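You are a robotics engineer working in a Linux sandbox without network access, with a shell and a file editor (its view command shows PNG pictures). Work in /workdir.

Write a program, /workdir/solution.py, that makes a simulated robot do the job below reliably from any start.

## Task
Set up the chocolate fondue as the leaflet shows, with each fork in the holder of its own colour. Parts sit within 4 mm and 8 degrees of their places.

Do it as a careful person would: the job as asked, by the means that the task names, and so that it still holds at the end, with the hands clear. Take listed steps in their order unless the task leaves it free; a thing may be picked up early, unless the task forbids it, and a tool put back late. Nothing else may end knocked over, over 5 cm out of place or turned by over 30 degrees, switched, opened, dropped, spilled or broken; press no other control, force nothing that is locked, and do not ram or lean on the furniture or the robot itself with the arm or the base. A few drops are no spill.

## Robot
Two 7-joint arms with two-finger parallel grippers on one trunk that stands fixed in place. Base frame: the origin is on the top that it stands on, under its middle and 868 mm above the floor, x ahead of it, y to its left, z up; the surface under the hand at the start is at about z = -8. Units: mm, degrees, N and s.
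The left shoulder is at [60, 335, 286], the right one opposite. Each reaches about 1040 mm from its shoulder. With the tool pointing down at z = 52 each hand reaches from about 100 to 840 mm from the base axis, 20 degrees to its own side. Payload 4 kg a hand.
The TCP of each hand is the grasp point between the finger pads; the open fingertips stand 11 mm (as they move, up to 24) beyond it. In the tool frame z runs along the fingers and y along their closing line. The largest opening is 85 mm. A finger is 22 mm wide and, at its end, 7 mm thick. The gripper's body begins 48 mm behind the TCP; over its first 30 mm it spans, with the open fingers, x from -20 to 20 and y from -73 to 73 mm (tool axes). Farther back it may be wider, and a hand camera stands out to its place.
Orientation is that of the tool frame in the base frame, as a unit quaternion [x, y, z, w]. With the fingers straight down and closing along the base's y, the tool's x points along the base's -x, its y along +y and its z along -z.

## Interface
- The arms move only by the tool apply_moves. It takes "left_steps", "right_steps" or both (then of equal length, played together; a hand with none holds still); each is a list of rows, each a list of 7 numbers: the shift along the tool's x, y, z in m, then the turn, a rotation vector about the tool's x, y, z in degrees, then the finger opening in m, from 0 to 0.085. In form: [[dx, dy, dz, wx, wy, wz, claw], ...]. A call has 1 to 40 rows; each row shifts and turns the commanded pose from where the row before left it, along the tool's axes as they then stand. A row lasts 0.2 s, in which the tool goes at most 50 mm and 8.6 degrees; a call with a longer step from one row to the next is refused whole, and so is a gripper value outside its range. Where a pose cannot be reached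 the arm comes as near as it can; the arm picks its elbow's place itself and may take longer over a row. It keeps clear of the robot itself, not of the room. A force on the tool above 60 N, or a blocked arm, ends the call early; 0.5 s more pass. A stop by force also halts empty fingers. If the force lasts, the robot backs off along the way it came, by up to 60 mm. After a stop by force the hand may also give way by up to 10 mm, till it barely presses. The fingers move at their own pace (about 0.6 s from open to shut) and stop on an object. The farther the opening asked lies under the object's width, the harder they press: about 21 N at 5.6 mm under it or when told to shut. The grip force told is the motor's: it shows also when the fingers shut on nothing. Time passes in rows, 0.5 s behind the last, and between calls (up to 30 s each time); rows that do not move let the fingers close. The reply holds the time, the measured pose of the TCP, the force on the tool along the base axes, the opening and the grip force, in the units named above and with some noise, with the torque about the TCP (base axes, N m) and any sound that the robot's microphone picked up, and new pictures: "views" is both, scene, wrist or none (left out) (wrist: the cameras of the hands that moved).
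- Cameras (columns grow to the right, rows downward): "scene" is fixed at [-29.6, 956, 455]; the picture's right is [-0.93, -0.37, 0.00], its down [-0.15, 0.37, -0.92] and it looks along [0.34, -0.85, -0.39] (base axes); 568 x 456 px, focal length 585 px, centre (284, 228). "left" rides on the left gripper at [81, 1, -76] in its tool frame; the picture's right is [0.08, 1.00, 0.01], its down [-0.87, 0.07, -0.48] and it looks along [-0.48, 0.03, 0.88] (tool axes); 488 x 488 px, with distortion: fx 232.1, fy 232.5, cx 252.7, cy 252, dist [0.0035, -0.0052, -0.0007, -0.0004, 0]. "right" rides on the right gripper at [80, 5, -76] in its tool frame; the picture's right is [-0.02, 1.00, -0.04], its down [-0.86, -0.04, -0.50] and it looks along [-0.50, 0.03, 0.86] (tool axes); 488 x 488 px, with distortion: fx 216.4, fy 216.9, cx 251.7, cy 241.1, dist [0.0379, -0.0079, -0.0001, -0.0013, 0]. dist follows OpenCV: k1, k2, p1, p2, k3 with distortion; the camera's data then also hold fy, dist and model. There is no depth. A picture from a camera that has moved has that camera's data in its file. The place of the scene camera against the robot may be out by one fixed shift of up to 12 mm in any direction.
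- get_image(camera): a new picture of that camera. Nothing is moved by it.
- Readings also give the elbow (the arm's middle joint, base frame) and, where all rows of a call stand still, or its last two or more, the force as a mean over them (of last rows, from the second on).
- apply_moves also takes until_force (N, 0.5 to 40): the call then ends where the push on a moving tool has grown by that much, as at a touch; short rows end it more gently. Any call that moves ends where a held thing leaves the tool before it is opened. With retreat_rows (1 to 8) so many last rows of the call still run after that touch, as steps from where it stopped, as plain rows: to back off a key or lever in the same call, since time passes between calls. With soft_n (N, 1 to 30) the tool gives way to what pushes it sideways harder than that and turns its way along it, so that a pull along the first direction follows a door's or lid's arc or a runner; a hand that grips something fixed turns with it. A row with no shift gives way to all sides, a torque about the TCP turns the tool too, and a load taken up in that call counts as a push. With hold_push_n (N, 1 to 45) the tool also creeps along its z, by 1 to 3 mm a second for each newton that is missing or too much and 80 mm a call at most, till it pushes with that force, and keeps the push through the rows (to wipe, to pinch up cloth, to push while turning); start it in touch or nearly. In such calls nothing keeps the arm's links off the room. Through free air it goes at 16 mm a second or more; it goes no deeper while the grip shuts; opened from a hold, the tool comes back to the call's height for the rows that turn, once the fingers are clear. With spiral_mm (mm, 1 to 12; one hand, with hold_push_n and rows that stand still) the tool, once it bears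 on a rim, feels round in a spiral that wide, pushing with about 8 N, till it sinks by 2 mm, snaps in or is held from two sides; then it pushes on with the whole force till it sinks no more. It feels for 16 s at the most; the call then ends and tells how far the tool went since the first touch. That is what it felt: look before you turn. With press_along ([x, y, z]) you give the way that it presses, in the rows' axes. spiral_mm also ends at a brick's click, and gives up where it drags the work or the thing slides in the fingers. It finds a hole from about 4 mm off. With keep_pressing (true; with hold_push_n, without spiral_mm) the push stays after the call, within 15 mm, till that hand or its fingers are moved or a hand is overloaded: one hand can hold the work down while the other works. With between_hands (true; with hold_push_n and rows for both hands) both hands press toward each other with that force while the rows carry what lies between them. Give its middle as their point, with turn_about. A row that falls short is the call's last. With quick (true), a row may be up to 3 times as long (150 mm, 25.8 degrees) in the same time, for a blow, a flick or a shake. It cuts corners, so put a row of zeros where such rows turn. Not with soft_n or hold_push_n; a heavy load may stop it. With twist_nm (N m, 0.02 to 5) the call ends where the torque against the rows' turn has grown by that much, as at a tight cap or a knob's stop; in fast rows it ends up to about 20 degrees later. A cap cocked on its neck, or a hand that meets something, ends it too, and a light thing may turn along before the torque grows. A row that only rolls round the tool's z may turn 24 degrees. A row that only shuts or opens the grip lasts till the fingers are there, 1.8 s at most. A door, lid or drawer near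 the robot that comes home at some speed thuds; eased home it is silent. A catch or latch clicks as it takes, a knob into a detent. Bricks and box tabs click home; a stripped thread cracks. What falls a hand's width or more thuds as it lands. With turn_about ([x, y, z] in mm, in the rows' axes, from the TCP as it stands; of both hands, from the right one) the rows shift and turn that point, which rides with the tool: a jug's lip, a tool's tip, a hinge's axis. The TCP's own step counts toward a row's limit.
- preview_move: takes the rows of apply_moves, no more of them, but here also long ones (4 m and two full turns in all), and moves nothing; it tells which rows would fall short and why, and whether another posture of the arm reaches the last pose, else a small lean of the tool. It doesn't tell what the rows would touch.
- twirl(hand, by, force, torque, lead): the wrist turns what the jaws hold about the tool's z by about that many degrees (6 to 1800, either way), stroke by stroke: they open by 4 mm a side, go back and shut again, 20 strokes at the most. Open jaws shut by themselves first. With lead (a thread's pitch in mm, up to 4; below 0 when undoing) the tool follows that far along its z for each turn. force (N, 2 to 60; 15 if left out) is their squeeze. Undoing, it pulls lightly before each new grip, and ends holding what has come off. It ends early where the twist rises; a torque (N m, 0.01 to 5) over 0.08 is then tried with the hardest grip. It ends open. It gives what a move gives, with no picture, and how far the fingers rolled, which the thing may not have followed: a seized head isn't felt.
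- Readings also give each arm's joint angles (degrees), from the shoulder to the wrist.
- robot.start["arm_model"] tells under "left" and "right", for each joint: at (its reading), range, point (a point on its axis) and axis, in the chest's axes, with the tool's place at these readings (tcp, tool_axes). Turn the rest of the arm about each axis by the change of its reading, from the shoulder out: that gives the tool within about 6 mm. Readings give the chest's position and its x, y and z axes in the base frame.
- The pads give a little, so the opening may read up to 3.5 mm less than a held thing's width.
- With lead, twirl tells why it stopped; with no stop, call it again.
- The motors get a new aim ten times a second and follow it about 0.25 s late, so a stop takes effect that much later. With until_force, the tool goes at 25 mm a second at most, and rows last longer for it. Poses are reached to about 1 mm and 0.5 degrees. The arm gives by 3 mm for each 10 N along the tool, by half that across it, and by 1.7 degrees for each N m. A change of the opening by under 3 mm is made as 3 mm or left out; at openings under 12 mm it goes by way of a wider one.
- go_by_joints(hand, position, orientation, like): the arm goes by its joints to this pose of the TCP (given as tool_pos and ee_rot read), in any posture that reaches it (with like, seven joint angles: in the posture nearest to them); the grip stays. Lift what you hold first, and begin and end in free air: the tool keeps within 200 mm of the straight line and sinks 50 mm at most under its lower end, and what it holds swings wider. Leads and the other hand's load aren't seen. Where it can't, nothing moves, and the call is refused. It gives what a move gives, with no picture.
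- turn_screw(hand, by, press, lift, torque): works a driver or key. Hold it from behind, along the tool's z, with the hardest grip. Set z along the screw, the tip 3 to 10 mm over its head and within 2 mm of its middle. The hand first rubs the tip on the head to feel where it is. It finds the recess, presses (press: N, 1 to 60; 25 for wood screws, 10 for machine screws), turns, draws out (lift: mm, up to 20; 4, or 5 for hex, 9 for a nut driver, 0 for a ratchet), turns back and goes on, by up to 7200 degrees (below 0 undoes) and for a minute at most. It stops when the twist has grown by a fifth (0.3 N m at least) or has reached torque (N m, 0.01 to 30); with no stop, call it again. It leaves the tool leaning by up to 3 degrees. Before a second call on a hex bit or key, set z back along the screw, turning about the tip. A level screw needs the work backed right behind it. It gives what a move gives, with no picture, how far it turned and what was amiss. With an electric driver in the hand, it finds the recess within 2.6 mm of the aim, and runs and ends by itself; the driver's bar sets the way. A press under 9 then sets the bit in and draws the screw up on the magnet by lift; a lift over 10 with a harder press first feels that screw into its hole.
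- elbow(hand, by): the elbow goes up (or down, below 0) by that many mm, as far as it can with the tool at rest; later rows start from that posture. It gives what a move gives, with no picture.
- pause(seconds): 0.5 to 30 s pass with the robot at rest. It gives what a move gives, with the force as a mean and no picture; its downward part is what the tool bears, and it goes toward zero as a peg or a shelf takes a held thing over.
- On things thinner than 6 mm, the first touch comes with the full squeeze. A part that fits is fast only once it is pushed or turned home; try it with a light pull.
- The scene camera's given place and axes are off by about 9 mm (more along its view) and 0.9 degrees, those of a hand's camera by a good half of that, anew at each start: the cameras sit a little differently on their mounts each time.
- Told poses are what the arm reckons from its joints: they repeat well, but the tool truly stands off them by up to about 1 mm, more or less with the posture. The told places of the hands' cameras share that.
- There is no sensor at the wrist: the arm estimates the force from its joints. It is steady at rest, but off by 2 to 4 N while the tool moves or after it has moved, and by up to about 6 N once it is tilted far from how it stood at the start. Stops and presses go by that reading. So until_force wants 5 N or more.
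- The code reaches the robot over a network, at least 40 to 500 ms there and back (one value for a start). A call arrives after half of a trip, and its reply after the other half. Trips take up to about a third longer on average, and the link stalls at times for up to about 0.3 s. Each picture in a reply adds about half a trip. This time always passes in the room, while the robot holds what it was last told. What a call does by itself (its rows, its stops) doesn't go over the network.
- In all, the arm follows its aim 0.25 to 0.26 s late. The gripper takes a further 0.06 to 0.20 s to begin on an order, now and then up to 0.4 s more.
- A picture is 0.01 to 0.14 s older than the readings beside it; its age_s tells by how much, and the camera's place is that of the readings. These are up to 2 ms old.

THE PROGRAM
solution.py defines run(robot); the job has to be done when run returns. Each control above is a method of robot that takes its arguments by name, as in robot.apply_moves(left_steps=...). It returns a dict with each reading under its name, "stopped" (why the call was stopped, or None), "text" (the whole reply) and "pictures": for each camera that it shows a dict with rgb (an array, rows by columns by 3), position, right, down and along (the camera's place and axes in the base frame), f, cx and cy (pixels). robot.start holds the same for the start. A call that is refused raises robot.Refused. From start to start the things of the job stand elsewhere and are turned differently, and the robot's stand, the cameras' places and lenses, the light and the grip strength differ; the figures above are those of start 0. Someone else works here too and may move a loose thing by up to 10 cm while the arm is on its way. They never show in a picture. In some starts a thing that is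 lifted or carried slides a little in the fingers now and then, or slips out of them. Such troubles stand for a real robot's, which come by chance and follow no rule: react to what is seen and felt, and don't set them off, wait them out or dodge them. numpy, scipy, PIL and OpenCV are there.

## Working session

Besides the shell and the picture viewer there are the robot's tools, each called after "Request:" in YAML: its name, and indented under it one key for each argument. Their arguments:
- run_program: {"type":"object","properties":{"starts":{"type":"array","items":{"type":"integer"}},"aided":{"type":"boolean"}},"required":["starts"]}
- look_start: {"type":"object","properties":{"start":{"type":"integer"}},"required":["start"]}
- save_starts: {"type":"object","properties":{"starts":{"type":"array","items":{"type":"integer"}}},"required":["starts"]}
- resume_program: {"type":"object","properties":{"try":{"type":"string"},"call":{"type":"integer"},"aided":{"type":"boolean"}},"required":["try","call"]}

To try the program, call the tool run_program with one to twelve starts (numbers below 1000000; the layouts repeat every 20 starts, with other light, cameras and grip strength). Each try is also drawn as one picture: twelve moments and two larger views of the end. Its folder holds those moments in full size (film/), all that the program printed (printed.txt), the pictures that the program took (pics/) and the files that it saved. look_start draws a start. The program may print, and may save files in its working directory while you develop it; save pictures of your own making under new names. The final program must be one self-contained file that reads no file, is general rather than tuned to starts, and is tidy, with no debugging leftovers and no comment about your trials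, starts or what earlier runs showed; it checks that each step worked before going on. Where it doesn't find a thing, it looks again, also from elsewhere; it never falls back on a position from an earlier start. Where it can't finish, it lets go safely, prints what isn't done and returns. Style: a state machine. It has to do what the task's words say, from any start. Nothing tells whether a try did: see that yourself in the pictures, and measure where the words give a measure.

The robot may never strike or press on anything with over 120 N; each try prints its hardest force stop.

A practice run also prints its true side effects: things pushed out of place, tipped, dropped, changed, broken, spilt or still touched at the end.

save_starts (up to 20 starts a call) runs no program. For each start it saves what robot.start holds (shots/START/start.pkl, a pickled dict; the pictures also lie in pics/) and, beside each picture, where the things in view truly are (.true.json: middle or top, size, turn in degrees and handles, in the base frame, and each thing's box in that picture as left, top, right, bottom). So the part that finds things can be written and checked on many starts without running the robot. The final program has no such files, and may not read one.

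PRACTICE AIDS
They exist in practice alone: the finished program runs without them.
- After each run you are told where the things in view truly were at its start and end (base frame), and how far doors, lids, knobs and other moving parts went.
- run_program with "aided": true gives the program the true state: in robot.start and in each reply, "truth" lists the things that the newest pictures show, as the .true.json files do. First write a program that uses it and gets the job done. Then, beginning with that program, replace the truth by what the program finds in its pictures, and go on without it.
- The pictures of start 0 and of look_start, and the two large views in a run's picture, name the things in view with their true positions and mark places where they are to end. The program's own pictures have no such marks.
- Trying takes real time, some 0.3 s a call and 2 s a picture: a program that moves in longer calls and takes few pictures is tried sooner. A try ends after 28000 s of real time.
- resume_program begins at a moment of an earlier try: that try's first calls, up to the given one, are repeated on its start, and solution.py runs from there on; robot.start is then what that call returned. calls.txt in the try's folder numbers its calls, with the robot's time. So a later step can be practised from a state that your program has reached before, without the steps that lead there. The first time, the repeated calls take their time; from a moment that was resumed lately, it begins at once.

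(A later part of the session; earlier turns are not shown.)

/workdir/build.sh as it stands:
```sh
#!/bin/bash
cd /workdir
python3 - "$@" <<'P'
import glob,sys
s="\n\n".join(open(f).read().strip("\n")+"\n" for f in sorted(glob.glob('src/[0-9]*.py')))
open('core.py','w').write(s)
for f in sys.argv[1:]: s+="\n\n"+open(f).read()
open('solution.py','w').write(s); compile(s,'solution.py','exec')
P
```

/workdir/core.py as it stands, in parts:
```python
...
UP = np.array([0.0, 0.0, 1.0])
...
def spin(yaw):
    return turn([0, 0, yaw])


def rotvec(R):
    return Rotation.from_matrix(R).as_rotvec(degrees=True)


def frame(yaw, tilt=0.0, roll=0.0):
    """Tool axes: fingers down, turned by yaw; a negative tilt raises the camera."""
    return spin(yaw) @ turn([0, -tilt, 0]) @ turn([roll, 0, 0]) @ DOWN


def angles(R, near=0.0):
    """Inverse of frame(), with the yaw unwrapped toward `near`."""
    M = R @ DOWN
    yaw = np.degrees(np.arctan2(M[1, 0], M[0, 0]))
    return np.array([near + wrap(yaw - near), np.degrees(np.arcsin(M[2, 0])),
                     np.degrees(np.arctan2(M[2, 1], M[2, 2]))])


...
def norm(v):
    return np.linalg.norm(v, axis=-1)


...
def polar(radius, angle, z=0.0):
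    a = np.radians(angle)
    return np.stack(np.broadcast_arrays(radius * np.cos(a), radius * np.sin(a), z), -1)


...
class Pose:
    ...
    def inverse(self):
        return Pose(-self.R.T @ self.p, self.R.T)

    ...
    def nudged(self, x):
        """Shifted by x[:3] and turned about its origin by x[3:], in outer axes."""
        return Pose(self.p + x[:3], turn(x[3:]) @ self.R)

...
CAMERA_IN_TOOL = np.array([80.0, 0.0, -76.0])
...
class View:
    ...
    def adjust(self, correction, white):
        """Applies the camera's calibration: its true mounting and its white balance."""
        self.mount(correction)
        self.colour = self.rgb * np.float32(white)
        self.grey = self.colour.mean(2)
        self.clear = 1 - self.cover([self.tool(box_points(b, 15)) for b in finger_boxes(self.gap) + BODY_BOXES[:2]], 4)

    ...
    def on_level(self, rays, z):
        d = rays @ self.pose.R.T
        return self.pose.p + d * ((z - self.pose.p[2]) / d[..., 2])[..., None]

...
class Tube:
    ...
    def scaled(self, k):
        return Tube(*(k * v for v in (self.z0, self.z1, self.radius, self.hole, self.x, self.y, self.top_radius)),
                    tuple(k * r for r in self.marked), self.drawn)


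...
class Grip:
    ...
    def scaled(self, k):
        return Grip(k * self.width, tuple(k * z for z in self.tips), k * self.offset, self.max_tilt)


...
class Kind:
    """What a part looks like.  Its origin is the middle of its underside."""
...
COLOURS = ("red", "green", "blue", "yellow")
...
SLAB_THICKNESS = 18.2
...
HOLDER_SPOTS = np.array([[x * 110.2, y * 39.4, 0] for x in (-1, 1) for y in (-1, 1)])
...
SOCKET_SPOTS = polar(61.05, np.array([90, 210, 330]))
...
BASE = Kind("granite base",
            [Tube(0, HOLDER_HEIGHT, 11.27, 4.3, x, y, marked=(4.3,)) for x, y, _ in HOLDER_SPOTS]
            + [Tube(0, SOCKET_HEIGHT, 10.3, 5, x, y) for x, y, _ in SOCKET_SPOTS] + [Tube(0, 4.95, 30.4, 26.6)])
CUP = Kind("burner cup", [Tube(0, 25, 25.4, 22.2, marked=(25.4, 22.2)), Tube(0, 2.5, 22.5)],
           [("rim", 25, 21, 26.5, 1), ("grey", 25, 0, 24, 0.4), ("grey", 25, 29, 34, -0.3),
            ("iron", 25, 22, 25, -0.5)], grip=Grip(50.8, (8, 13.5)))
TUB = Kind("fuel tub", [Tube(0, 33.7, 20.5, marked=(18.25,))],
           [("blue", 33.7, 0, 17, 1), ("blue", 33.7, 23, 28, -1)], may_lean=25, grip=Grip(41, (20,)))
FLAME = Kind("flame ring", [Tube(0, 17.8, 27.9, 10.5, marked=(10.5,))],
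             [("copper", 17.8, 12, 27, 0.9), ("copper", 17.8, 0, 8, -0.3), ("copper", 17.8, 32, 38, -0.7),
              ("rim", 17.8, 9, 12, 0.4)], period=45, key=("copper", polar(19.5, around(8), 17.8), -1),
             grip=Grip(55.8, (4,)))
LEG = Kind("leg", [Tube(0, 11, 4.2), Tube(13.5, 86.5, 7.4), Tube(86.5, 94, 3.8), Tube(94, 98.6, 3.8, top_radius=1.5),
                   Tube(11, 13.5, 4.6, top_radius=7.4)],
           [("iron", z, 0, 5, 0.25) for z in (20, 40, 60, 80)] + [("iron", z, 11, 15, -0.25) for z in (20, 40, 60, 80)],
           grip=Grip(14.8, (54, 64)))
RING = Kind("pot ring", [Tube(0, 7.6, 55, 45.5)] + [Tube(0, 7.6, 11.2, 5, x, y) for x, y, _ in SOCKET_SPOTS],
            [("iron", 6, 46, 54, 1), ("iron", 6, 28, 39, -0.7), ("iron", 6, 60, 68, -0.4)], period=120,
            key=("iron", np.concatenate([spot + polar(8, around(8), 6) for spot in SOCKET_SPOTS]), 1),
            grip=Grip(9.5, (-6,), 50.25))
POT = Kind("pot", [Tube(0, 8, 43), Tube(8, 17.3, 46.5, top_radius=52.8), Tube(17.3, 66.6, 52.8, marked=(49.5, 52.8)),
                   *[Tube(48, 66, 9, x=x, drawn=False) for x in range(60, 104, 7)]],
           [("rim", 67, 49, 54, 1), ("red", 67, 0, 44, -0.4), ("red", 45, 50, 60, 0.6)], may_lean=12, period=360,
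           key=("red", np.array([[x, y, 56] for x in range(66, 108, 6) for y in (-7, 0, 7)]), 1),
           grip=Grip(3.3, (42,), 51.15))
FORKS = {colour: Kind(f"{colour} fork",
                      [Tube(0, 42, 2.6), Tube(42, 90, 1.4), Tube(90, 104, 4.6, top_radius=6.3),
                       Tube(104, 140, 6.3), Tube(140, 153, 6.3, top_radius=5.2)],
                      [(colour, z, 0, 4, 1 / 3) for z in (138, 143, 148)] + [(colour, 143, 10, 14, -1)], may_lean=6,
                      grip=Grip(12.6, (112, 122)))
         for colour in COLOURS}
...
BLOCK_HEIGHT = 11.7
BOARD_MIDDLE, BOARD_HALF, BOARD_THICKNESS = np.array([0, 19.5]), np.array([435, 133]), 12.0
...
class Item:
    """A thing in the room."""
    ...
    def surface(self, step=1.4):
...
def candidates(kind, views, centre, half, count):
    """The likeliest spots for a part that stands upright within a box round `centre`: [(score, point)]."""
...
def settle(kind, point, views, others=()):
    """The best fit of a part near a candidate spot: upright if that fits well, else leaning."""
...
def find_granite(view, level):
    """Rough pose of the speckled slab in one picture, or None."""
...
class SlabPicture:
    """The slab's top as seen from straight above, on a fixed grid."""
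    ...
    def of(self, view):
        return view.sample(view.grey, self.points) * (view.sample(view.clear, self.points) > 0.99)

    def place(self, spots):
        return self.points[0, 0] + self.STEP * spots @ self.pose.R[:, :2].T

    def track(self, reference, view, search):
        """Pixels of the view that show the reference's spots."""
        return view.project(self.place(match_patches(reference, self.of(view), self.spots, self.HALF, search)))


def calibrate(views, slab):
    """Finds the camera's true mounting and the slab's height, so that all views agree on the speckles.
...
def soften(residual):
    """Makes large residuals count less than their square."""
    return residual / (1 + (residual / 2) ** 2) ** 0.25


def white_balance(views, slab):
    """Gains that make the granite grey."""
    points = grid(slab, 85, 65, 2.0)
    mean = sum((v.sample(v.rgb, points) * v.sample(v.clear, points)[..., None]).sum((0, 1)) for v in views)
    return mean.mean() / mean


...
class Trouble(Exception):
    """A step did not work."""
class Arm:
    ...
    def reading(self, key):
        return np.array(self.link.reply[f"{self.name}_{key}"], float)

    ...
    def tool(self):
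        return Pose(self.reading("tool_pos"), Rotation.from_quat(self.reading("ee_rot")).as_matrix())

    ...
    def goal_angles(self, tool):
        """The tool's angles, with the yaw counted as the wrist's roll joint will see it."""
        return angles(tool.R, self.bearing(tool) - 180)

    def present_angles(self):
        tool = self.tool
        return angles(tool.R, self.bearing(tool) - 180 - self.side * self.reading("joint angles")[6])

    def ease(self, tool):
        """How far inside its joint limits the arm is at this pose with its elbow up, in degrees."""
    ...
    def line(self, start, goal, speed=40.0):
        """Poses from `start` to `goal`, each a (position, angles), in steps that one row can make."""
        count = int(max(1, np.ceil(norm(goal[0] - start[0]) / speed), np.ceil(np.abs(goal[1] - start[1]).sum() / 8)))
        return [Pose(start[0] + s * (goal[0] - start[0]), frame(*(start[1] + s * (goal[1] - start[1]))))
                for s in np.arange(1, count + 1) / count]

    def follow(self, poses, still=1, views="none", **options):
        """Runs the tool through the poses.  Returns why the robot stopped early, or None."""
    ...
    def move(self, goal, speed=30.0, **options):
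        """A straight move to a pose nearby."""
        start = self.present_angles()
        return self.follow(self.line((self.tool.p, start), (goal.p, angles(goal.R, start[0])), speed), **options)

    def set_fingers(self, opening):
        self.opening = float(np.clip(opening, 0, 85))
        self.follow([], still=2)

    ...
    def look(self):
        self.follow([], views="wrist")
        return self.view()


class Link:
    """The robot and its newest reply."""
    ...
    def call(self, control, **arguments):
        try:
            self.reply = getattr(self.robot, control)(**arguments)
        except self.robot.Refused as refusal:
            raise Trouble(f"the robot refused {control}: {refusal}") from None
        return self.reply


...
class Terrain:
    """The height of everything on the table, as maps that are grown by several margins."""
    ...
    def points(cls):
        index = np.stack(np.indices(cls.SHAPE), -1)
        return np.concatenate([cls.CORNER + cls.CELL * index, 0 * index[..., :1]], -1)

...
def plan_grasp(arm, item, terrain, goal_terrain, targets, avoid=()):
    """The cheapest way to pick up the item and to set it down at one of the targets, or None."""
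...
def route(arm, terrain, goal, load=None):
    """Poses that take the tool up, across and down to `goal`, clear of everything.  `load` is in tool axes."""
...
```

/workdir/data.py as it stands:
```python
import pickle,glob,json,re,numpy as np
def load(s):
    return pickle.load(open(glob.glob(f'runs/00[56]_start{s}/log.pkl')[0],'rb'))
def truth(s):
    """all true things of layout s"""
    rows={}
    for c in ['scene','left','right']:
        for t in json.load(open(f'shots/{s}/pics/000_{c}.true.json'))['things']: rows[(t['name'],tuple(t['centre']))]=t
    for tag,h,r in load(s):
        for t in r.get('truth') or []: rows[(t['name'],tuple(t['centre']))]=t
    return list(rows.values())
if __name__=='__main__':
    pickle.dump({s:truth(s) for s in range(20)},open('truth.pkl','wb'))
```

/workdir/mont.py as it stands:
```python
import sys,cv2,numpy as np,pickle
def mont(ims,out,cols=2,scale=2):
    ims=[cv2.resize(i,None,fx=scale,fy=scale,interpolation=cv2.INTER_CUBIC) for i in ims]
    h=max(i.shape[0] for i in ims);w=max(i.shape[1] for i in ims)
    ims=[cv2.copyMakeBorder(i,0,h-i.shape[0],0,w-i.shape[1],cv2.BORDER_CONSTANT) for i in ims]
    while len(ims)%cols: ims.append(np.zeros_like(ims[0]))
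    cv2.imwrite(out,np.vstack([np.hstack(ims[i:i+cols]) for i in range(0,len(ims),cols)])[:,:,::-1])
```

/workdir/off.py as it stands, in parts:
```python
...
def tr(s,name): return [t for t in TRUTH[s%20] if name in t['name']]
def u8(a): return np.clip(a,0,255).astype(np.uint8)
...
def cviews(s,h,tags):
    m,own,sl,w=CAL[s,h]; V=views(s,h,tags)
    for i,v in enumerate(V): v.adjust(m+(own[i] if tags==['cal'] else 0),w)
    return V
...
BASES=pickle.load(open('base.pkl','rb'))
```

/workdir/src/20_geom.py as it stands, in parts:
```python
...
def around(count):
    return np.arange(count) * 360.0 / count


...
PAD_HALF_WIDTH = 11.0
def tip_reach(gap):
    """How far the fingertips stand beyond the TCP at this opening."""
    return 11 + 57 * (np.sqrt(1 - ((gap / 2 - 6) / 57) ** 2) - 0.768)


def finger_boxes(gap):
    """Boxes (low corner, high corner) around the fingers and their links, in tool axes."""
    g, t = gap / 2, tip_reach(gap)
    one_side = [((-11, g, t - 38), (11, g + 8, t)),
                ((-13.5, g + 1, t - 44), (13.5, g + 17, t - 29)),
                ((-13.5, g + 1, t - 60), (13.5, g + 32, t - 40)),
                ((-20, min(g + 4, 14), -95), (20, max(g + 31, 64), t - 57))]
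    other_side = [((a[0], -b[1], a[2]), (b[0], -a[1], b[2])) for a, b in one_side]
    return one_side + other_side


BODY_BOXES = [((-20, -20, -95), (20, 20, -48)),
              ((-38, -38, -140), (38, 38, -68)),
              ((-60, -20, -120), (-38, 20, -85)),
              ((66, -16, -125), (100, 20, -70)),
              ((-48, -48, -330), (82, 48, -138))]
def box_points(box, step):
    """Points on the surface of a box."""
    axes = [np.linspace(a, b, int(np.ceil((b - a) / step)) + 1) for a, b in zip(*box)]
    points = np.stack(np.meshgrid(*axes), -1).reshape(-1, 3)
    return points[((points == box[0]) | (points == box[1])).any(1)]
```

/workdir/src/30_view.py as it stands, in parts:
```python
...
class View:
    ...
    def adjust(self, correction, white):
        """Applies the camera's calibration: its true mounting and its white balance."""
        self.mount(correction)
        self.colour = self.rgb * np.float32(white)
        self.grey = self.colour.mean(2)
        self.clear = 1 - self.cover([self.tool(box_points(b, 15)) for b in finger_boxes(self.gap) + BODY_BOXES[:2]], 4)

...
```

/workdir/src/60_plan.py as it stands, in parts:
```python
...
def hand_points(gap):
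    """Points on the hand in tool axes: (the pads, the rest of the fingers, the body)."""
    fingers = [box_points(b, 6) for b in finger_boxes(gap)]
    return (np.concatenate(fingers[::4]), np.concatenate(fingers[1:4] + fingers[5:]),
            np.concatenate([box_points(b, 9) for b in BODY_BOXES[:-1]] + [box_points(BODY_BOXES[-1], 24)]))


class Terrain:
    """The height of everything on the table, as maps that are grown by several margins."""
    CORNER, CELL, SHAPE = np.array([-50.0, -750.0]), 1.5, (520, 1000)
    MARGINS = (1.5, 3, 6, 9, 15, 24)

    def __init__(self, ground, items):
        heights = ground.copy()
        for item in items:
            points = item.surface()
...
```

```bash
cd /workdir && cat > src/70_scene.py <<'E'
# ---------------------------------------------------------------- what is known of the table

def camera_at(eye, yaw, tilt):
    R = frame(yaw, tilt)
    return Pose(np.asarray(eye, float) - R @ CAMERA_IN_TOOL, R)


def looking_at(point, distance, yaw, tilt):
    """A tool pose from which the camera sees the point just clear of the fingers."""
    return camera_at(point - distance * frame(yaw, tilt) @ polar(1, 105)[[0, 2, 1]], yaw, tilt)


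class Base:
    """The granite base as one hand's camera has measured it."""

    def __init__(self, views, slab):
        found = {}
        for colour in COLOURS:
            holder = Kind("holder", BASE.tubes[:1], [(colour, 36, 5, 10, 0.6), (colour, 20, 0, 9, 0.4),
                                                     (colour, 36, 15, 20, -0.7)])
            score, found[colour] = candidates(holder, views, slab.p, (150, 150), 1)[0]
            if score < 0.4:
                raise Trouble(f"the {colour} holder is not in sight")
        seen = np.array([found[c] for c in COLOURS])
        middle = seen.mean(0)
        ahead = np.sign((found["blue"] + found["green"] - 2 * middle) @ slab.R[:, 0])
        axes = slab.R @ np.diag([ahead, ahead, 1])
        local = (seen - middle) @ axes
        spots = np.sign(local) * np.abs(HOLDER_SPOTS[0])
        match = (local @ [1, 1j, 0]) @ (spots @ [1, -1j, 0]) / (spots ** 2).sum()
        rough = Pose(middle, axes @ spin(np.degrees(np.angle(match))))
        fits = [fit(BASE.scaled(abs(match)), rough @ Pose(np.zeros(3), spin(half_turn)), views,
                    (3, 3, 0.1, 0, 0, 2), (2, 1.2, 1), growth=0.03) for half_turn in (0, 180)]
        if fits[0].support < max(0.6, fits[1].support):
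            raise Trouble("the base does not look as the leaflet shows")
        self.pose, self.size = Pose(fits[0].pose.p, spin(fits[0].pose.yaw)), abs(match) * fits[0].growth
        self.holders = dict(zip(COLOURS, spots))
        sheets = np.array([SlabPicture(self.pose).of(v) for v in views])
        sheets = np.ma.masked_equal(sheets, 0)
        self.speckles = np.float32(np.ma.median(sheets * 128 / sheets.mean((1, 2), keepdims=True), 0).filled(0))

    def seen_in(self, view, search=8):
        """The base's pose according to one view, from its speckles; None if too few of them show."""
        pose = self.pose
        for reach in (search, 3):
            sheet = SlabPicture(pose)
            pixels = sheet.track(self.speckles, view, reach)
            good = np.isfinite(pixels[:, 0])
            if good.sum() < 10:
                return None
            rays, spots = view.rays(pixels[good]), pose.inverse()(sheet.place(sheet.spots[good]))

            def misfit(x):
                moved = pose.nudged(np.r_[x[:3], 0, 0, x[3]])
                apart = (view.on_level(rays, moved.p[2]) - moved(spots))[:, :2].ravel()
                return np.r_[soften(apart / 0.25), (moved.p[2] - self.pose.p[2]) / 0.3]

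            result = least_squares(misfit, np.zeros(4))
            pose = pose.nudged(np.r_[result.x[:3], 0, 0, result.x[3]])
        return pose if np.median(np.abs(result.fun)) < 1.5 else None

    @property
    def board_level(self):
        return self.pose.p[2] - SLAB_THICKNESS * self.size

    def ground(self):
        """Heights of the table, the board and the slab, with room left for what stands round the board."""
        x, y, _ = np.moveaxis(self.pose.inverse()(Terrain.points()), -1, 0) / self.size
        beside, behind = np.abs(x - BOARD_MIDDLE[0]) - BOARD_HALF[0], y - BOARD_MIDDLE[1] - BOARD_HALF[1]
        on_board = (beside < 0) & (np.abs(y - BOARD_MIDDLE[1]) < BOARD_HALF[1])
        heights = np.where(on_board, 0, -BOARD_THICKNESS)
        heights = np.where((np.abs(x) < 134) & (np.abs(y) < 84), SLAB_THICKNESS, heights)
        heights = np.where((x < 0) & (beside > 18), 82, heights)
        heights = np.where((behind > 15) & (x < 290), np.minimum(1.9 * (behind - 15), 270), heights)
        return np.float32(self.board_level + heights * self.size)
E
cat > src/80_task.py <<'E'
# ---------------------------------------------------------------- the job

@dataclass
class Step:
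    """One part to be put in its place."""
    name: str
    kind: Kind
    hand: str
    spot: np.ndarray        # where its origin ends, in the base's axes at the nominal size
    entry: float            # how far above that it first meets its seat


def leaflet_steps(holders):
    steps = [Step("burner cup", CUP, "left", 0 * UP, 5), Step("fuel tub", TUB, "left", 2.5 * UP, 23),
             Step("flame ring", FLAME, "left", 24 * UP, 13)]
    steps += [Step(f"leg {k + 1}", LEG, "left", spot + 1 * UP, 14) for k, spot in enumerate(SOCKET_SPOTS[[2, 0, 1]])]
    steps += [Step("pot ring", RING, "left", 87.5 * UP, 13), Step("pot", POT, "right", 86 * UP, 10)]
    return steps + [Step(f"{c} fork", FORKS[c], "right", holders[c], 39) for c in sorted(COLOURS, key=lambda c: holders[c][0])]


class Fondue:
    def __init__(self, robot):
        self.link = Link(robot)
        self.arms = {name: Arm(self.link, name) for name in ("left", "right")}
        self.bases, self.loose, self.placed, self.fixtures = {}, [], [], []
        self.steps = None
        self.slab = None

    def run(self):
        state = self.find_base
        while state:
            state = state()

    # -- helpers

    def fly(self, arm, goal, **options):
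        """A straight move high above everything."""
        self.raise_elbow(arm)
        return arm.follow(arm.line((arm.tool.p, arm.present_angles()), (goal.p, arm.goal_angles(goal))), **options)

    def raise_elbow(self, arm):
        if abs(arm.reading("joint angles")[2]) > 50:
            self.link.call("elbow", hand=arm.name, by=250)

    def snap(self, arm, goal):
        self.fly(arm, goal, still=2, views="wrist")
        return arm.view()

    def park(self, arm):
        self.fly(arm, Pose(np.array([380, 450 * arm.side, 330.0]), frame(-110 if arm.side > 0 else -170)))

    def terrain(self, without=None, more=()):
        base = self.bases[self.arm.name]
        items = [Item(BASE.scaled(base.size), base.pose), *self.fixtures, *self.placed, *more]
        return Terrain(base.ground(), items + [i for i in self.loose if i is not without])

    def targets(self, base_pose):
        kind, size = self.step.kind, self.bases[self.arm.name].size
        return [(base_pose @ Pose(self.step.spot * size, spin(yaw)), 0) for yaw in np.arange(0, 360, kind.period or 15)]

    # -- states

    def find_base(self):
        left, right = self.arms.values()
        self.park(right)
        self.fly(left, Pose(np.array([360, 300, 300.0]), frame(-110)))
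        view = self.snap(left, camera_at([290, 60, 380], -110, -15))
        self.slab = find_granite(view, 22.0)
        self.arm = left
        return self.measure_base

    def measure_base(self):
        arm = self.arm
        first = -95 if arm.side > 0 else 5
        stations = [(330, 0, -10), (200, 0, 25), (215, -45, -22), (150, -90, 0), (240, -135, -15), (200, -180, 25)]
        views = [self.snap(arm, looking_at(self.slab.p, d, first + yaw, tilt)) for d, yaw, tilt in stations]
        views += [self.snap(arm, camera_at(self.slab.p + (x, y * arm.side, 270), yaw, -5))
                  for x, y, yaw in ((60, 170, -120 if arm.side > 0 else -180), (0, -110, -140 if arm.side > 0 else -110))]
        views = views[3:] + views[:3]
        arm.mounting, own, level = calibrate(views, self.slab)
        slab = Pose(np.array([*self.slab.p[:2], level]), self.slab.R)
        arm.white = white_balance(views, slab)
        for view, extra in zip(views, own):
            view.adjust(arm.mounting + extra, arm.white)
        base = self.bases[arm.name] = Base(views, slab)
        self.slab = base.pose
        if self.steps is None:
            self.steps = leaflet_steps(base.holders)
        return self.survey

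    def survey(self):
        arm, base = self.arm, self.bases[self.arm.name]
        if arm.side > 0:
            stations = [(380, 210), (250, 210), (250, 340), (380, 340), (380, 470), (250, 470)]
        else:
            stations = [(380, -160), (250, -160), (250, -280), (380, -280), (380, -400), (250, -400)]
        views = [self.snap(arm, camera_at([x, base.pose.p[1] + y, 280 if arm.side > 0 else 330], -90, -10)) for x, y in stations]
        centre = np.array([320, base.pose.p[1] + 300 * arm.side, base.board_level])
        wanted = [s.kind for s in self.steps if s.hand == arm.name]
        self.loose = [i for i in self.loose if i.kind.name not in {k.name for k in wanted}]
        for kind in {k.name: k for k in wanted}.values():
            count = sum(k is kind for k in wanted)
            lift = BLOCK_HEIGHT * base.size * (kind is RING)
            kind = kind.scaled(base.size)
            for _, point in candidates(kind, views, centre + lift * UP, (200, 200), count):
                self.loose.append(Item(kind, settle(kind, point, views).pose))
        return self.next_step

    def next_step(self):
        if not self.steps:
            self.park(self.arm)
            return None
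        self.step = self.steps[0]
        if self.step.hand != self.arm.name:
            self.park(self.arm)
            self.arm = self.arms[self.step.hand]
            if self.arm.name not in self.bases:
                self.fly(self.arm, Pose(np.array([380, -150, 330.0]), frame(-60)))
                return self.measure_base
        return self.approach

    def approach(self):
        arm, base = self.arm, self.bases[self.arm.name]
        choices = []
        for item in [i for i in self.loose if i.kind.name == self.step.kind.name]:
            terrain = self.terrain(without=item)
            plan = plan_grasp(arm, item, terrain, terrain, self.targets(base.pose))
            if plan:
                choices.append((plan, item))
        self.plan, self.item = min(choices, key=lambda c: c[0].cost)
        self.held = self.item.pose.inverse() @ self.plan.pick
        self.raise_elbow(arm)
        arm.opening = 70
        rise = self.item.kind.height - min(self.item.kind.grip.tips) + 28
        arm.follow(route(arm, self.terrain(), self.plan.pick.moved(rise * UP)), still=2, views="wrist")
        self.item.pose = fit(self.item.kind, self.item.pose, [arm.view()], (2, 2, 0.3, 0.3, 0.3, 1)).pose
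        return self.grasp

    def grasp(self):
        arm, item = self.arm, self.item
        pick = item.pose @ self.held
        arm.set_fingers(self.plan.opening)
        arm.move(pick, speed=5, until_force=8, views="wrist")
        arm.set_fingers(max(item.kind.grip.width - 8, 0))
        arm.look()
        self.loose = [i for i in self.loose if i is not item]
        self.in_hand = arm.tool.inverse() @ item.pose
        return self.lift

    def lift(self):
        arm, item = self.arm, self.item
        arm.move(arm.tool.moved(50 * UP), speed=8, still=2, views="wrist")
        self.refit(arm.view())
        return self.carry

    def refit(self, view):
        result = fit(self.item.kind, self.arm.tool @ self.in_hand, [view], (1.5, 1.5, 1.5, 2, 2, 2))
        if self.item.kind.grip.offset:
            self.in_hand = self.arm.tool.inverse() @ result.pose

    def carry(self):
        arm, base = self.arm, self.bases[self.arm.name]
        self.raise_elbow(arm)
        goal = self.plan.place.moved((self.step.entry + 25) * UP) @ self.in_hand.inverse()
        load = Item(self.item.kind, self.in_hand).surface(5)
        arm.follow(route(arm, self.terrain(), goal, load), still=2, views="wrist")
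        view = arm.view()
        self.refit(view)
        seen = base.seen_in(view) or base.pose
        self.target = seen @ base.pose.inverse() @ self.plan.place
        return self.seat

    def seat(self):
        arm = self.arm
        final = self.target @ self.in_hand.inverse()
        arm.move(final.moved((self.step.entry + 4) * UP), speed=10, until_force=8)
        arm.move(final.moved(-6 * UP), speed=2, until_force=7, views="both")
        return self.release

    def release(self):
        arm = self.arm
        arm.set_fingers(self.item.kind.grip.width + 12)
        arm.move(arm.tool.moved(70 * UP), speed=10, views="both")
        self.placed.append(Item(self.item.kind, self.plan.place))
        self.steps.pop(0)
        return self.next_step


def run(robot):
    Fondue(robot).run()
E
cat > dev.py <<'E'
# ======================= DEV TAIL =======================
import pickle as _pk, time as _tm, traceback as _tb
_LOG=[]; _TXT=[]; _ST={'state':'', 'step':''}
def _f(v,d=1): return '['+' '.join(f'{x:.{d}f}' for x in np.ravel(v))+']'
def _n(*a): _TXT.append(' '.join(str(x) for x in a))
def _ps(p): return f'{_f(p.p)} lean {p.lean:.1f} yaw {p.yaw:.1f}'
_call=Link.call
def _logged(self,control,**a):
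    r=_call(self,control,**a); h=a.get('hand') or ('left' if 'left_steps' in a else 'right')
    e={k:v for k,v in r.items() if k!='pictures'}; e['pictures']={}
    for c,p in (r.get('pictures') or {}).items():
        if c==h or c=='scene': e['pictures'][c]=dict(p)
    _LOG.append((_ST['step'],_ST['state'],h,e))
    if _ST['state'] not in('find_base','measure_base','survey') or r['stopped']:
        R=Rotation.from_quat(r[h+'_ee_rot']).as_matrix()
        _n(f"  #{len(_LOG)} {control[:5]} {len(a.get(h+'_steps',[]))}",*[k for k in a if k not in(h+'_steps','views','hand')],'p',_f(r[h+'_tool_pos']),'a',_f(angles(R,-150)),'F',_f(r[h+'_contact_force']),'gap',r[h+'_finger_gap'],'gf',r[h+'_gripper_force'],'j',_f(r[h+'_joint angles'],0),'STOP '+str(r['stopped']) if r['stopped'] else '', 'PIC' if e['pictures'] else '')
        known=('t:','left_','right_','chest','left joints','right joints')
        for l in r['text'].split('\n'):
            if l.strip() and not l.startswith(known) and l.strip()!=str(r['stopped']): _n('     TEXT',l[:200])
        nm={'burner cup':'cup','fuel tub':'fuel','pot':'chocolate pot'}.get(_ST['step'],_ST['step'].replace('fork','dip').rstrip(' 123'))
        if e['pictures']:
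            for t in r.get('truth') or []:
                if nm and nm in t['name'] and 'centre' in t and (nm!='leg' or norm(np.array(t['centre'][:2])-r[h+'_tool_pos'][:2])<25): _n('     TRUE',t['name'],t['centre'],'z',t.get('foot_top_z'),'tilt',t.get('tilt'),'yaw',t.get('yaw'))
    return r
Link.call=_logged
def _wrap(name):
    f=getattr(Fondue,name)
    def g(self,*a,**k):
        _ST['state']=name; _ST['step']=getattr(getattr(self,'step',None),'name',''); _n('==',_ST['step'],name,f"t={self.link.reply['t']}")
        out=f(self,*a,**k)
        if name=='measure_base':
            b=self.bases.get(self.arm.name); b and _n('  base',_ps(b.pose),round(b.size,4),_f(self.arm.mounting,2))
        if name=='survey':
            for i in self.loose: _n('  loose',i.kind.name,_ps(i.pose))
        if name=='approach' and getattr(self,'plan',None): _n('  plan',_f(angles(self.plan.pick.R,-150),0),'open',round(self.plan.opening),'cost',round(self.plan.cost,1),'place',_ps(self.plan.place))
        if name in('seat',) and hasattr(self,'target'): _n('  part rel target',_ps(self.target.inverse()@self.arm.tool@self.in_hand))
        return out
    g.__name__=name; setattr(Fondue,name,g)
for _name in 'find_base measure_base survey next_step approach grasp lift carry seat release verify recover check'.split():
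    if hasattr(Fondue,_name) and _name!='next_step': _wrap(_name)
_fit=fit
def fit(kind,pose,views,*a,**k):
    r=_fit(kind,pose,views,*a,**k)
    if _ST['state'] not in('survey','measure_base'): _n(f'   fit {kind.name} sup {r.support:.2f} n {r.count} d',_f(r.pose.p-pose.p),'rot',_f(rotvec(r.pose.R@pose.R.T)),'->',_ps(r.pose))
    return r
_seen=Base.seen_in
def _s(self,view,*a,**k):
    r=_seen(self,view,*a,**k); _n('   base seen',None if r is None else (_f(r.p-self.pose.p,2),round(r.yaw-self.pose.yaw,2))); return r
Base.seen_in=_s
def run(robot):
    job=Fondue(robot)
    try: job.run()
    except Exception: _n(_tb.format_exc()); print(_tb.format_exc()[-600:])
    finally:
        open('log.txt','w').write('\n'.join(_TXT)+'\n')
        _pk.dump(dict(log=_LOG,cal={h:(a.mounting,a.white) for h,a in job.arms.items()},bases={h:(b.pose.p,b.pose.R,b.size) for h,b in job.bases.items()}),open('log.pkl','wb'))
E
./build.sh dev.py; python3 - <<'E'
from off import *
import time
F=pickle.load(open('fits.pkl','rb'))
class L: reply=None
names=[(CUP,'cup','left'),(TUB,'fuel','left'),(FLAME,'flame','left'),(LEG,'leg','left'),(RING,'pot ring','left'),(POT,'chocolate pot','right')]+[(FORKS[c],c+' dip','right') for c in COLOURS]
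for s in (0,1,18):
    b=Base.__new__(Base); b.pose,b.size=BASES[s,'left']
    loose=[Item(k.scaled(b.size),f.pose) for k,n,h in names for f in F[s,n]]; placed=[]
    hold=dict(red=HOLDER_SPOTS[1],yellow=HOLDER_SPOTS[0],green=HOLDER_SPOTS[2],blue=HOLDER_SPOTS[3])
    for st in leaflet_steps(hold):
        arm=Arm(L,st.hand); it=[i for i in loose if i.kind.name==st.kind.name][0]; t=time.time()
        loose=[i for i in loose if i is not it]
        T=Terrain(b.ground(),[Item(BASE.scaled(b.size),b.pose)]+loose+placed); t1=time.time()
        p=plan_grasp(arm,it,T,T,[(b.pose@Pose(st.spot*b.size,spin(y)),0) for y in np.arange(0,360,st.kind.period or 15)])
        if p: print(s,st.name,it.pose.p.round(),arm.goal_angles(p.pick).round(),round(arm.ease(p.pick)),arm.goal_angles(p.place@it.pose.inverse()@p.pick).round(),round(p.opening),round(p.cost,1),round(t1-t,1),round(time.time()-t1,1)); placed.append(Item(it.kind,p.place))
        else: print(s,st.name,None)
E
```

```text
0 burner cup None
0 fuel tub [269. 489.   4.] [-60. -20.  -0.] 10 [-147.  -20.   -0.] 65 17.8 0.1 0.2
0 flame ring None
0 leg 1 [378. 232.   5.] [-323.   -5.   -0.] 22 [-364.   -5.   -0.] 39 8.7 0.1 0.7
0 leg 2 [313. 238.   4.] [-203.    5.   -0.] 19 [-289.    5.    0.] 39 10.1 0.1 0.5
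0 leg 3 [261. 240.   6.] [-203.   10.   -0.] 20 [-289.   10.    0.] 39 10.5 0.1 0.5
0 pot ring [321. 380.  18.] [-47. -10.  -0.] 15 [-154.  -10.   -0.] 34 11.5 0.1 0.1
0 pot [ 451. -261.    3.] [-168.   -2.   -0.] 18 [18. -0. -0.] 27 8.9 0.1 0.2
0 red fork [ 244. -185.    3.] [-262.   -5.   -0.] 21 [-244.   -5.    0.] 37 8.7 0.1 0.5
0 yellow fork [ 251. -303.    3.] [-45. -10.   0.] 13 [-237.  -10.    0.] 37 10.8 0.1 0.4
0 green fork [ 241. -126.    3.] [-157.   -0.    0.] 26 [-169.    0.    0.] 37 9.6 0.1 1.7
0 blue fork [ 247. -245.    3.] [-45. -15.  -0.] 18 [-12. -15.  -0.] 37 10.5 0.1 0.9
1 burner cup None
1 fuel tub None
1 flame ring None
1 leg 1 [366. 220.   3.] [-203.    0.    0.] 16 [-287.    0.    0.] 39 9.1 0.1 0.6
1 leg 2 [315. 234.   4.] [-330.   -5.   -0.] 16 [-340.   -5.    0.] 39 9.3 0.1 0.5
1 leg 3 [261. 229.   4.] [-210.   10.    1.] 21 [-295.   10.    0.] 39 10.1 0.1 0.5
1 pot ring [319. 376.  16.] [-195.   11.    1.] 15 [-287.   10.    0.] 33 12.3 0.1 0.1
1 pot [ 320. -192.    0.] [-36.  -4.  -0.] 18 [-100.   -5.   -0.] 27 8.9 0.1 0.2
1 red fork [ 243. -196.    2.] [-270.   -5.   -0.] 18 [-130.   -5.   -0.] 36 8.9 0.1 0.5
1 yellow fork [ 253. -311.    2.] [-45. -10.   0.] 14 [-235.  -10.    0.] 36 10.5 0.1 0.4
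1 green fork [ 238. -138.    2.] [-232.   -0.   -0.] 25 [-167.    0.   -0.] 36 9.6 0.1 1.7
1 blue fork [ 248. -253.    2.] [-270.  -15.   -0.] 16 [-10. -15.   0.] 36 10.9 0.1 0.8
18 burner cup [247. 353.   6.] [-53. -20.  -0.] 2 [-142.  -20.   -0.] 73 24.0 0.1 0.2
18 fuel tub [212. 265.   7.] [-210.   15.    0.] 5 [-299.   15.    0.] 64 20.7 0.1 0.2
18 flame ring [209. 184.   7.] [-250.   16.   -0.] 15 [-314.   15.    0.] 78 19.0 0.1 0.1
18 leg 1 [392. 160.   8.] [-338.    0.   -0.] 21 [-367.   -0.    0.] 38 8.8 0.1 0.7
18 leg 2 [325. 155.   7.] [-330.   -5.   -0.] 20 [-179.   -5.   -0.] 38 8.7 0.1 0.6
18 leg 3 [279. 135.   8.] [-353.   -5.   -0.] 19 [-367.   -5.    0.] 38 9.2 0.1 0.9
18 pot ring [336. 257.  20.] [-44.  -4.  -0.] 12 [-164.   -5.   -0.] 33 12.6 0.1 0.1
18 pot [ 233. -478.    3.] [-114.  -13.   -3.] 21 [-29.  -5.   0.] 27 8.9 0.1 0.2
18 red fork [ 225. -282.    7.] [-285.  -15.   -0.] 12 [-239.  -15.   -0.] 36 12.5 0.1 0.4
18 yellow fork [ 226. -397.    7.] [-233.   15.    0.] 19 [-67.  15.   0.] 36 11.5 0.1 0.4
18 green fork [ 225. -225.    7.] [-270.  -10.    0.] 15 [-179.  -10.   -0.] 36 11.5 0.1 1.0
18 blue fork [ 226. -339.    7.] [-180.   15.   -0.] 18 [-194.   15.   -0.] 36 12.7 0.1 0.5
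```

```bash
cd /workdir && python3 - <<'E'
p='src/20_geom.py'; s=open(p).read()
s=s[:s.index('def finger_boxes')]+'''def prism(half_width, corners, step=6.0):
    """Points on a plate with these corners in the yz plane, reaching `half_width` to either side in x."""
    corners = np.array(corners, float)
    rim = np.concatenate([np.linspace(a, b, int(norm(b - a) / step) + 1, endpoint=False)
                          for a, b in zip(corners, np.roll(corners, -1, 0))])
    return np.array([[x, y, z] for x in np.linspace(-half_width, half_width, int(2 * half_width / step) + 2)
                     for y, z in rim])


def box(low, high, step=9.0):
    """Points on the surface of a box."""
    axes = [np.linspace(a, b, int((b - a) / step) + 2) for a, b in zip(low, high)]
    points = np.stack(np.meshgrid(*axes), -1).reshape(-1, 3)
    return points[((points == low) | (points == high)).any(1)]


def finger_bodies(gap):
    """The two pads, then the links behind them, each as points in tool axes."""
    g, t = gap / 2, tip_reach(gap)
    crank = np.radians(33) - np.arcsin((g - 6) / 57)
    y, z = 31 + 32 * np.cos(crank), -83 + 32 * np.sin(crank)
    one_side = [prism(PAD_HALF_WIDTH, [(g, t), (g + 7.5, t), (g + 14, t - 32), (g, t - 38)]),
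                prism(13.5, [(g + 2, t - 38), (g + 14, t - 32), (g + 31, t - 46), (g + 31, t - 57), (g + 2, t - 52)]),
                prism(13.5, [(g + 31, t - 48), (y + 7, z + 2), (y, z - 7), (g + 20, t - 55)]),
                prism(19.5, [(g + 2, t - 42), (g + 12, t - 42), (20, -78), (8, -72)])]
    return [body * (1, side, 1) for body in one_side for side in (1, -1)]


PALM = [box((-20, -38, -78), (20, 38, -52)),
        np.concatenate([polar(r, around(28), z) for z in range(-140, -77, 10) for r in (38, 29)])]
BEHIND_PALM = [box((-60, -20, -120), (-38, 20, -85)), box((66, -16, -125), (100, 20, -70)),
               box((-46, -46, -330), (46, 46, -138), 20), box((46, -46, -170), (82, 46, -138), 15)]
'''
open(p,'w').write(s)
p='src/30_view.py'; s=open(p).read()
s=s.replace("[self.tool(box_points(b, 15)) for b in finger_boxes(self.gap) + BODY_BOXES[:2]]","[self.tool(body) for body in finger_bodies(self.gap) + PALM]")
open(p,'w').write(s)
p='src/60_plan.py'; s=open(p).read()
a=s.index("    fingers = [box_points"); b=s.index("class Terrain")
s=s[:a]+'''    fingers = finger_bodies(gap)
    return np.concatenate(fingers[:2]), np.concatenate(fingers[2:]), np.concatenate(PALM + BEHIND_PALM)


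'''+s[b:]
open(p,'w').write(s)
E
./build.sh; python3 - <<'E'
from off import *
ims=[]
for s in range(20):
    b,k=BASES[s,'left']; g=min(tr(s,'juice glass'),key=lambda t:t['centre'][1]); o=min(tr(s,'orange'),key=lambda t:t['centre'][1])
    print(s,round(k,3),b.inverse()(np.array(g['centre']))[:2].round(),g['size'],round(-b.inverse()(np.array(g['centre']))[0]-g['size'][0]/2-435*k),'orange',round(-b.inverse()(np.array(o['centre']))[0]-o['size'][0]/2-435*k),o['foot_top_z'][1]-round(b.p[2]-18.2*k))
    if s%3==0:
        v=cviews(s,'left',['zone'])[5]; im=u8(v.colour).copy(); cs,_=cv2.findContours(u8(v.clear),cv2.RETR_LIST,cv2.CHAIN_APPROX_NONE); cv2.drawContours(im,cs,-1,(255,0,0)); ims.append(im)
mont(ims,'v/a.png',4,1)
E
```

```text
0 1.005 [-510.  -30.] [70.0, 70.0, 82.0] 38 orange 51 36.0
1 0.984 [-520.  -48.] [67.0, 67.0, 81.0] 59 orange 56 35.0
2 0.996 [-510.  -30.] [71.0, 71.0, 81.0] 41 orange 54 37.0
3 0.959 [-484.  -52.] [73.0, 73.0, 86.0] 30 orange 69 38.0
4 1.005 [-509.  -29.] [69.0, 69.0, 83.0] 37 orange 47 38.0
5 0.955 [-510.  -32.] [66.0, 66.0, 84.0] 62 orange 67 37.0
6 0.955 [-509.  -30.] [72.0, 72.0, 82.0] 58 orange 70 38.0
7 0.985 [-499.  -50.] [67.0, 67.0, 90.0] 37 orange 55 39.0
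8 0.959 [-483.  -30.] [72.0, 72.0, 88.0] 30 orange 69 36.0
9 1.015 [-524.  -72.] [70.0, 70.0, 92.0] 48 orange 41 37.0
10 1.001 [-510.  -30.] [69.0, 69.0, 79.0] 40 orange 47 37.0
11 0.949 [-510.  -31.] [65.0, 65.0, 83.0] 65 orange 72 36.0
12 0.941 [-490.  -36.] [72.0, 72.0, 82.0] 45 orange 76 37.0
13 0.973 [-510.  -29.] [69.0, 69.0, 84.0] 52 orange 58 37.0
14 0.944 [-510.  -32.] [65.0, 65.0, 79.0] 67 orange 76 37.0
15 0.944 [-508.  -49.] [68.0, 68.0, 88.0] 63 orange 73 37.0
16 0.985 [-510.  -30.] [68.0, 68.0, 85.0] 47 orange 55 38.0
17 0.98 [-510.  -31.] [65.0, 65.0, 87.0] 51 orange 59 37.0
18 0.973 [-497.  -82.] [63.0, 63.0, 83.0] 42 orange 59 36.0
19 1.007 [-510.  -32.] [64.0, 64.0, 92.0] 41 orange 46 37.0
```

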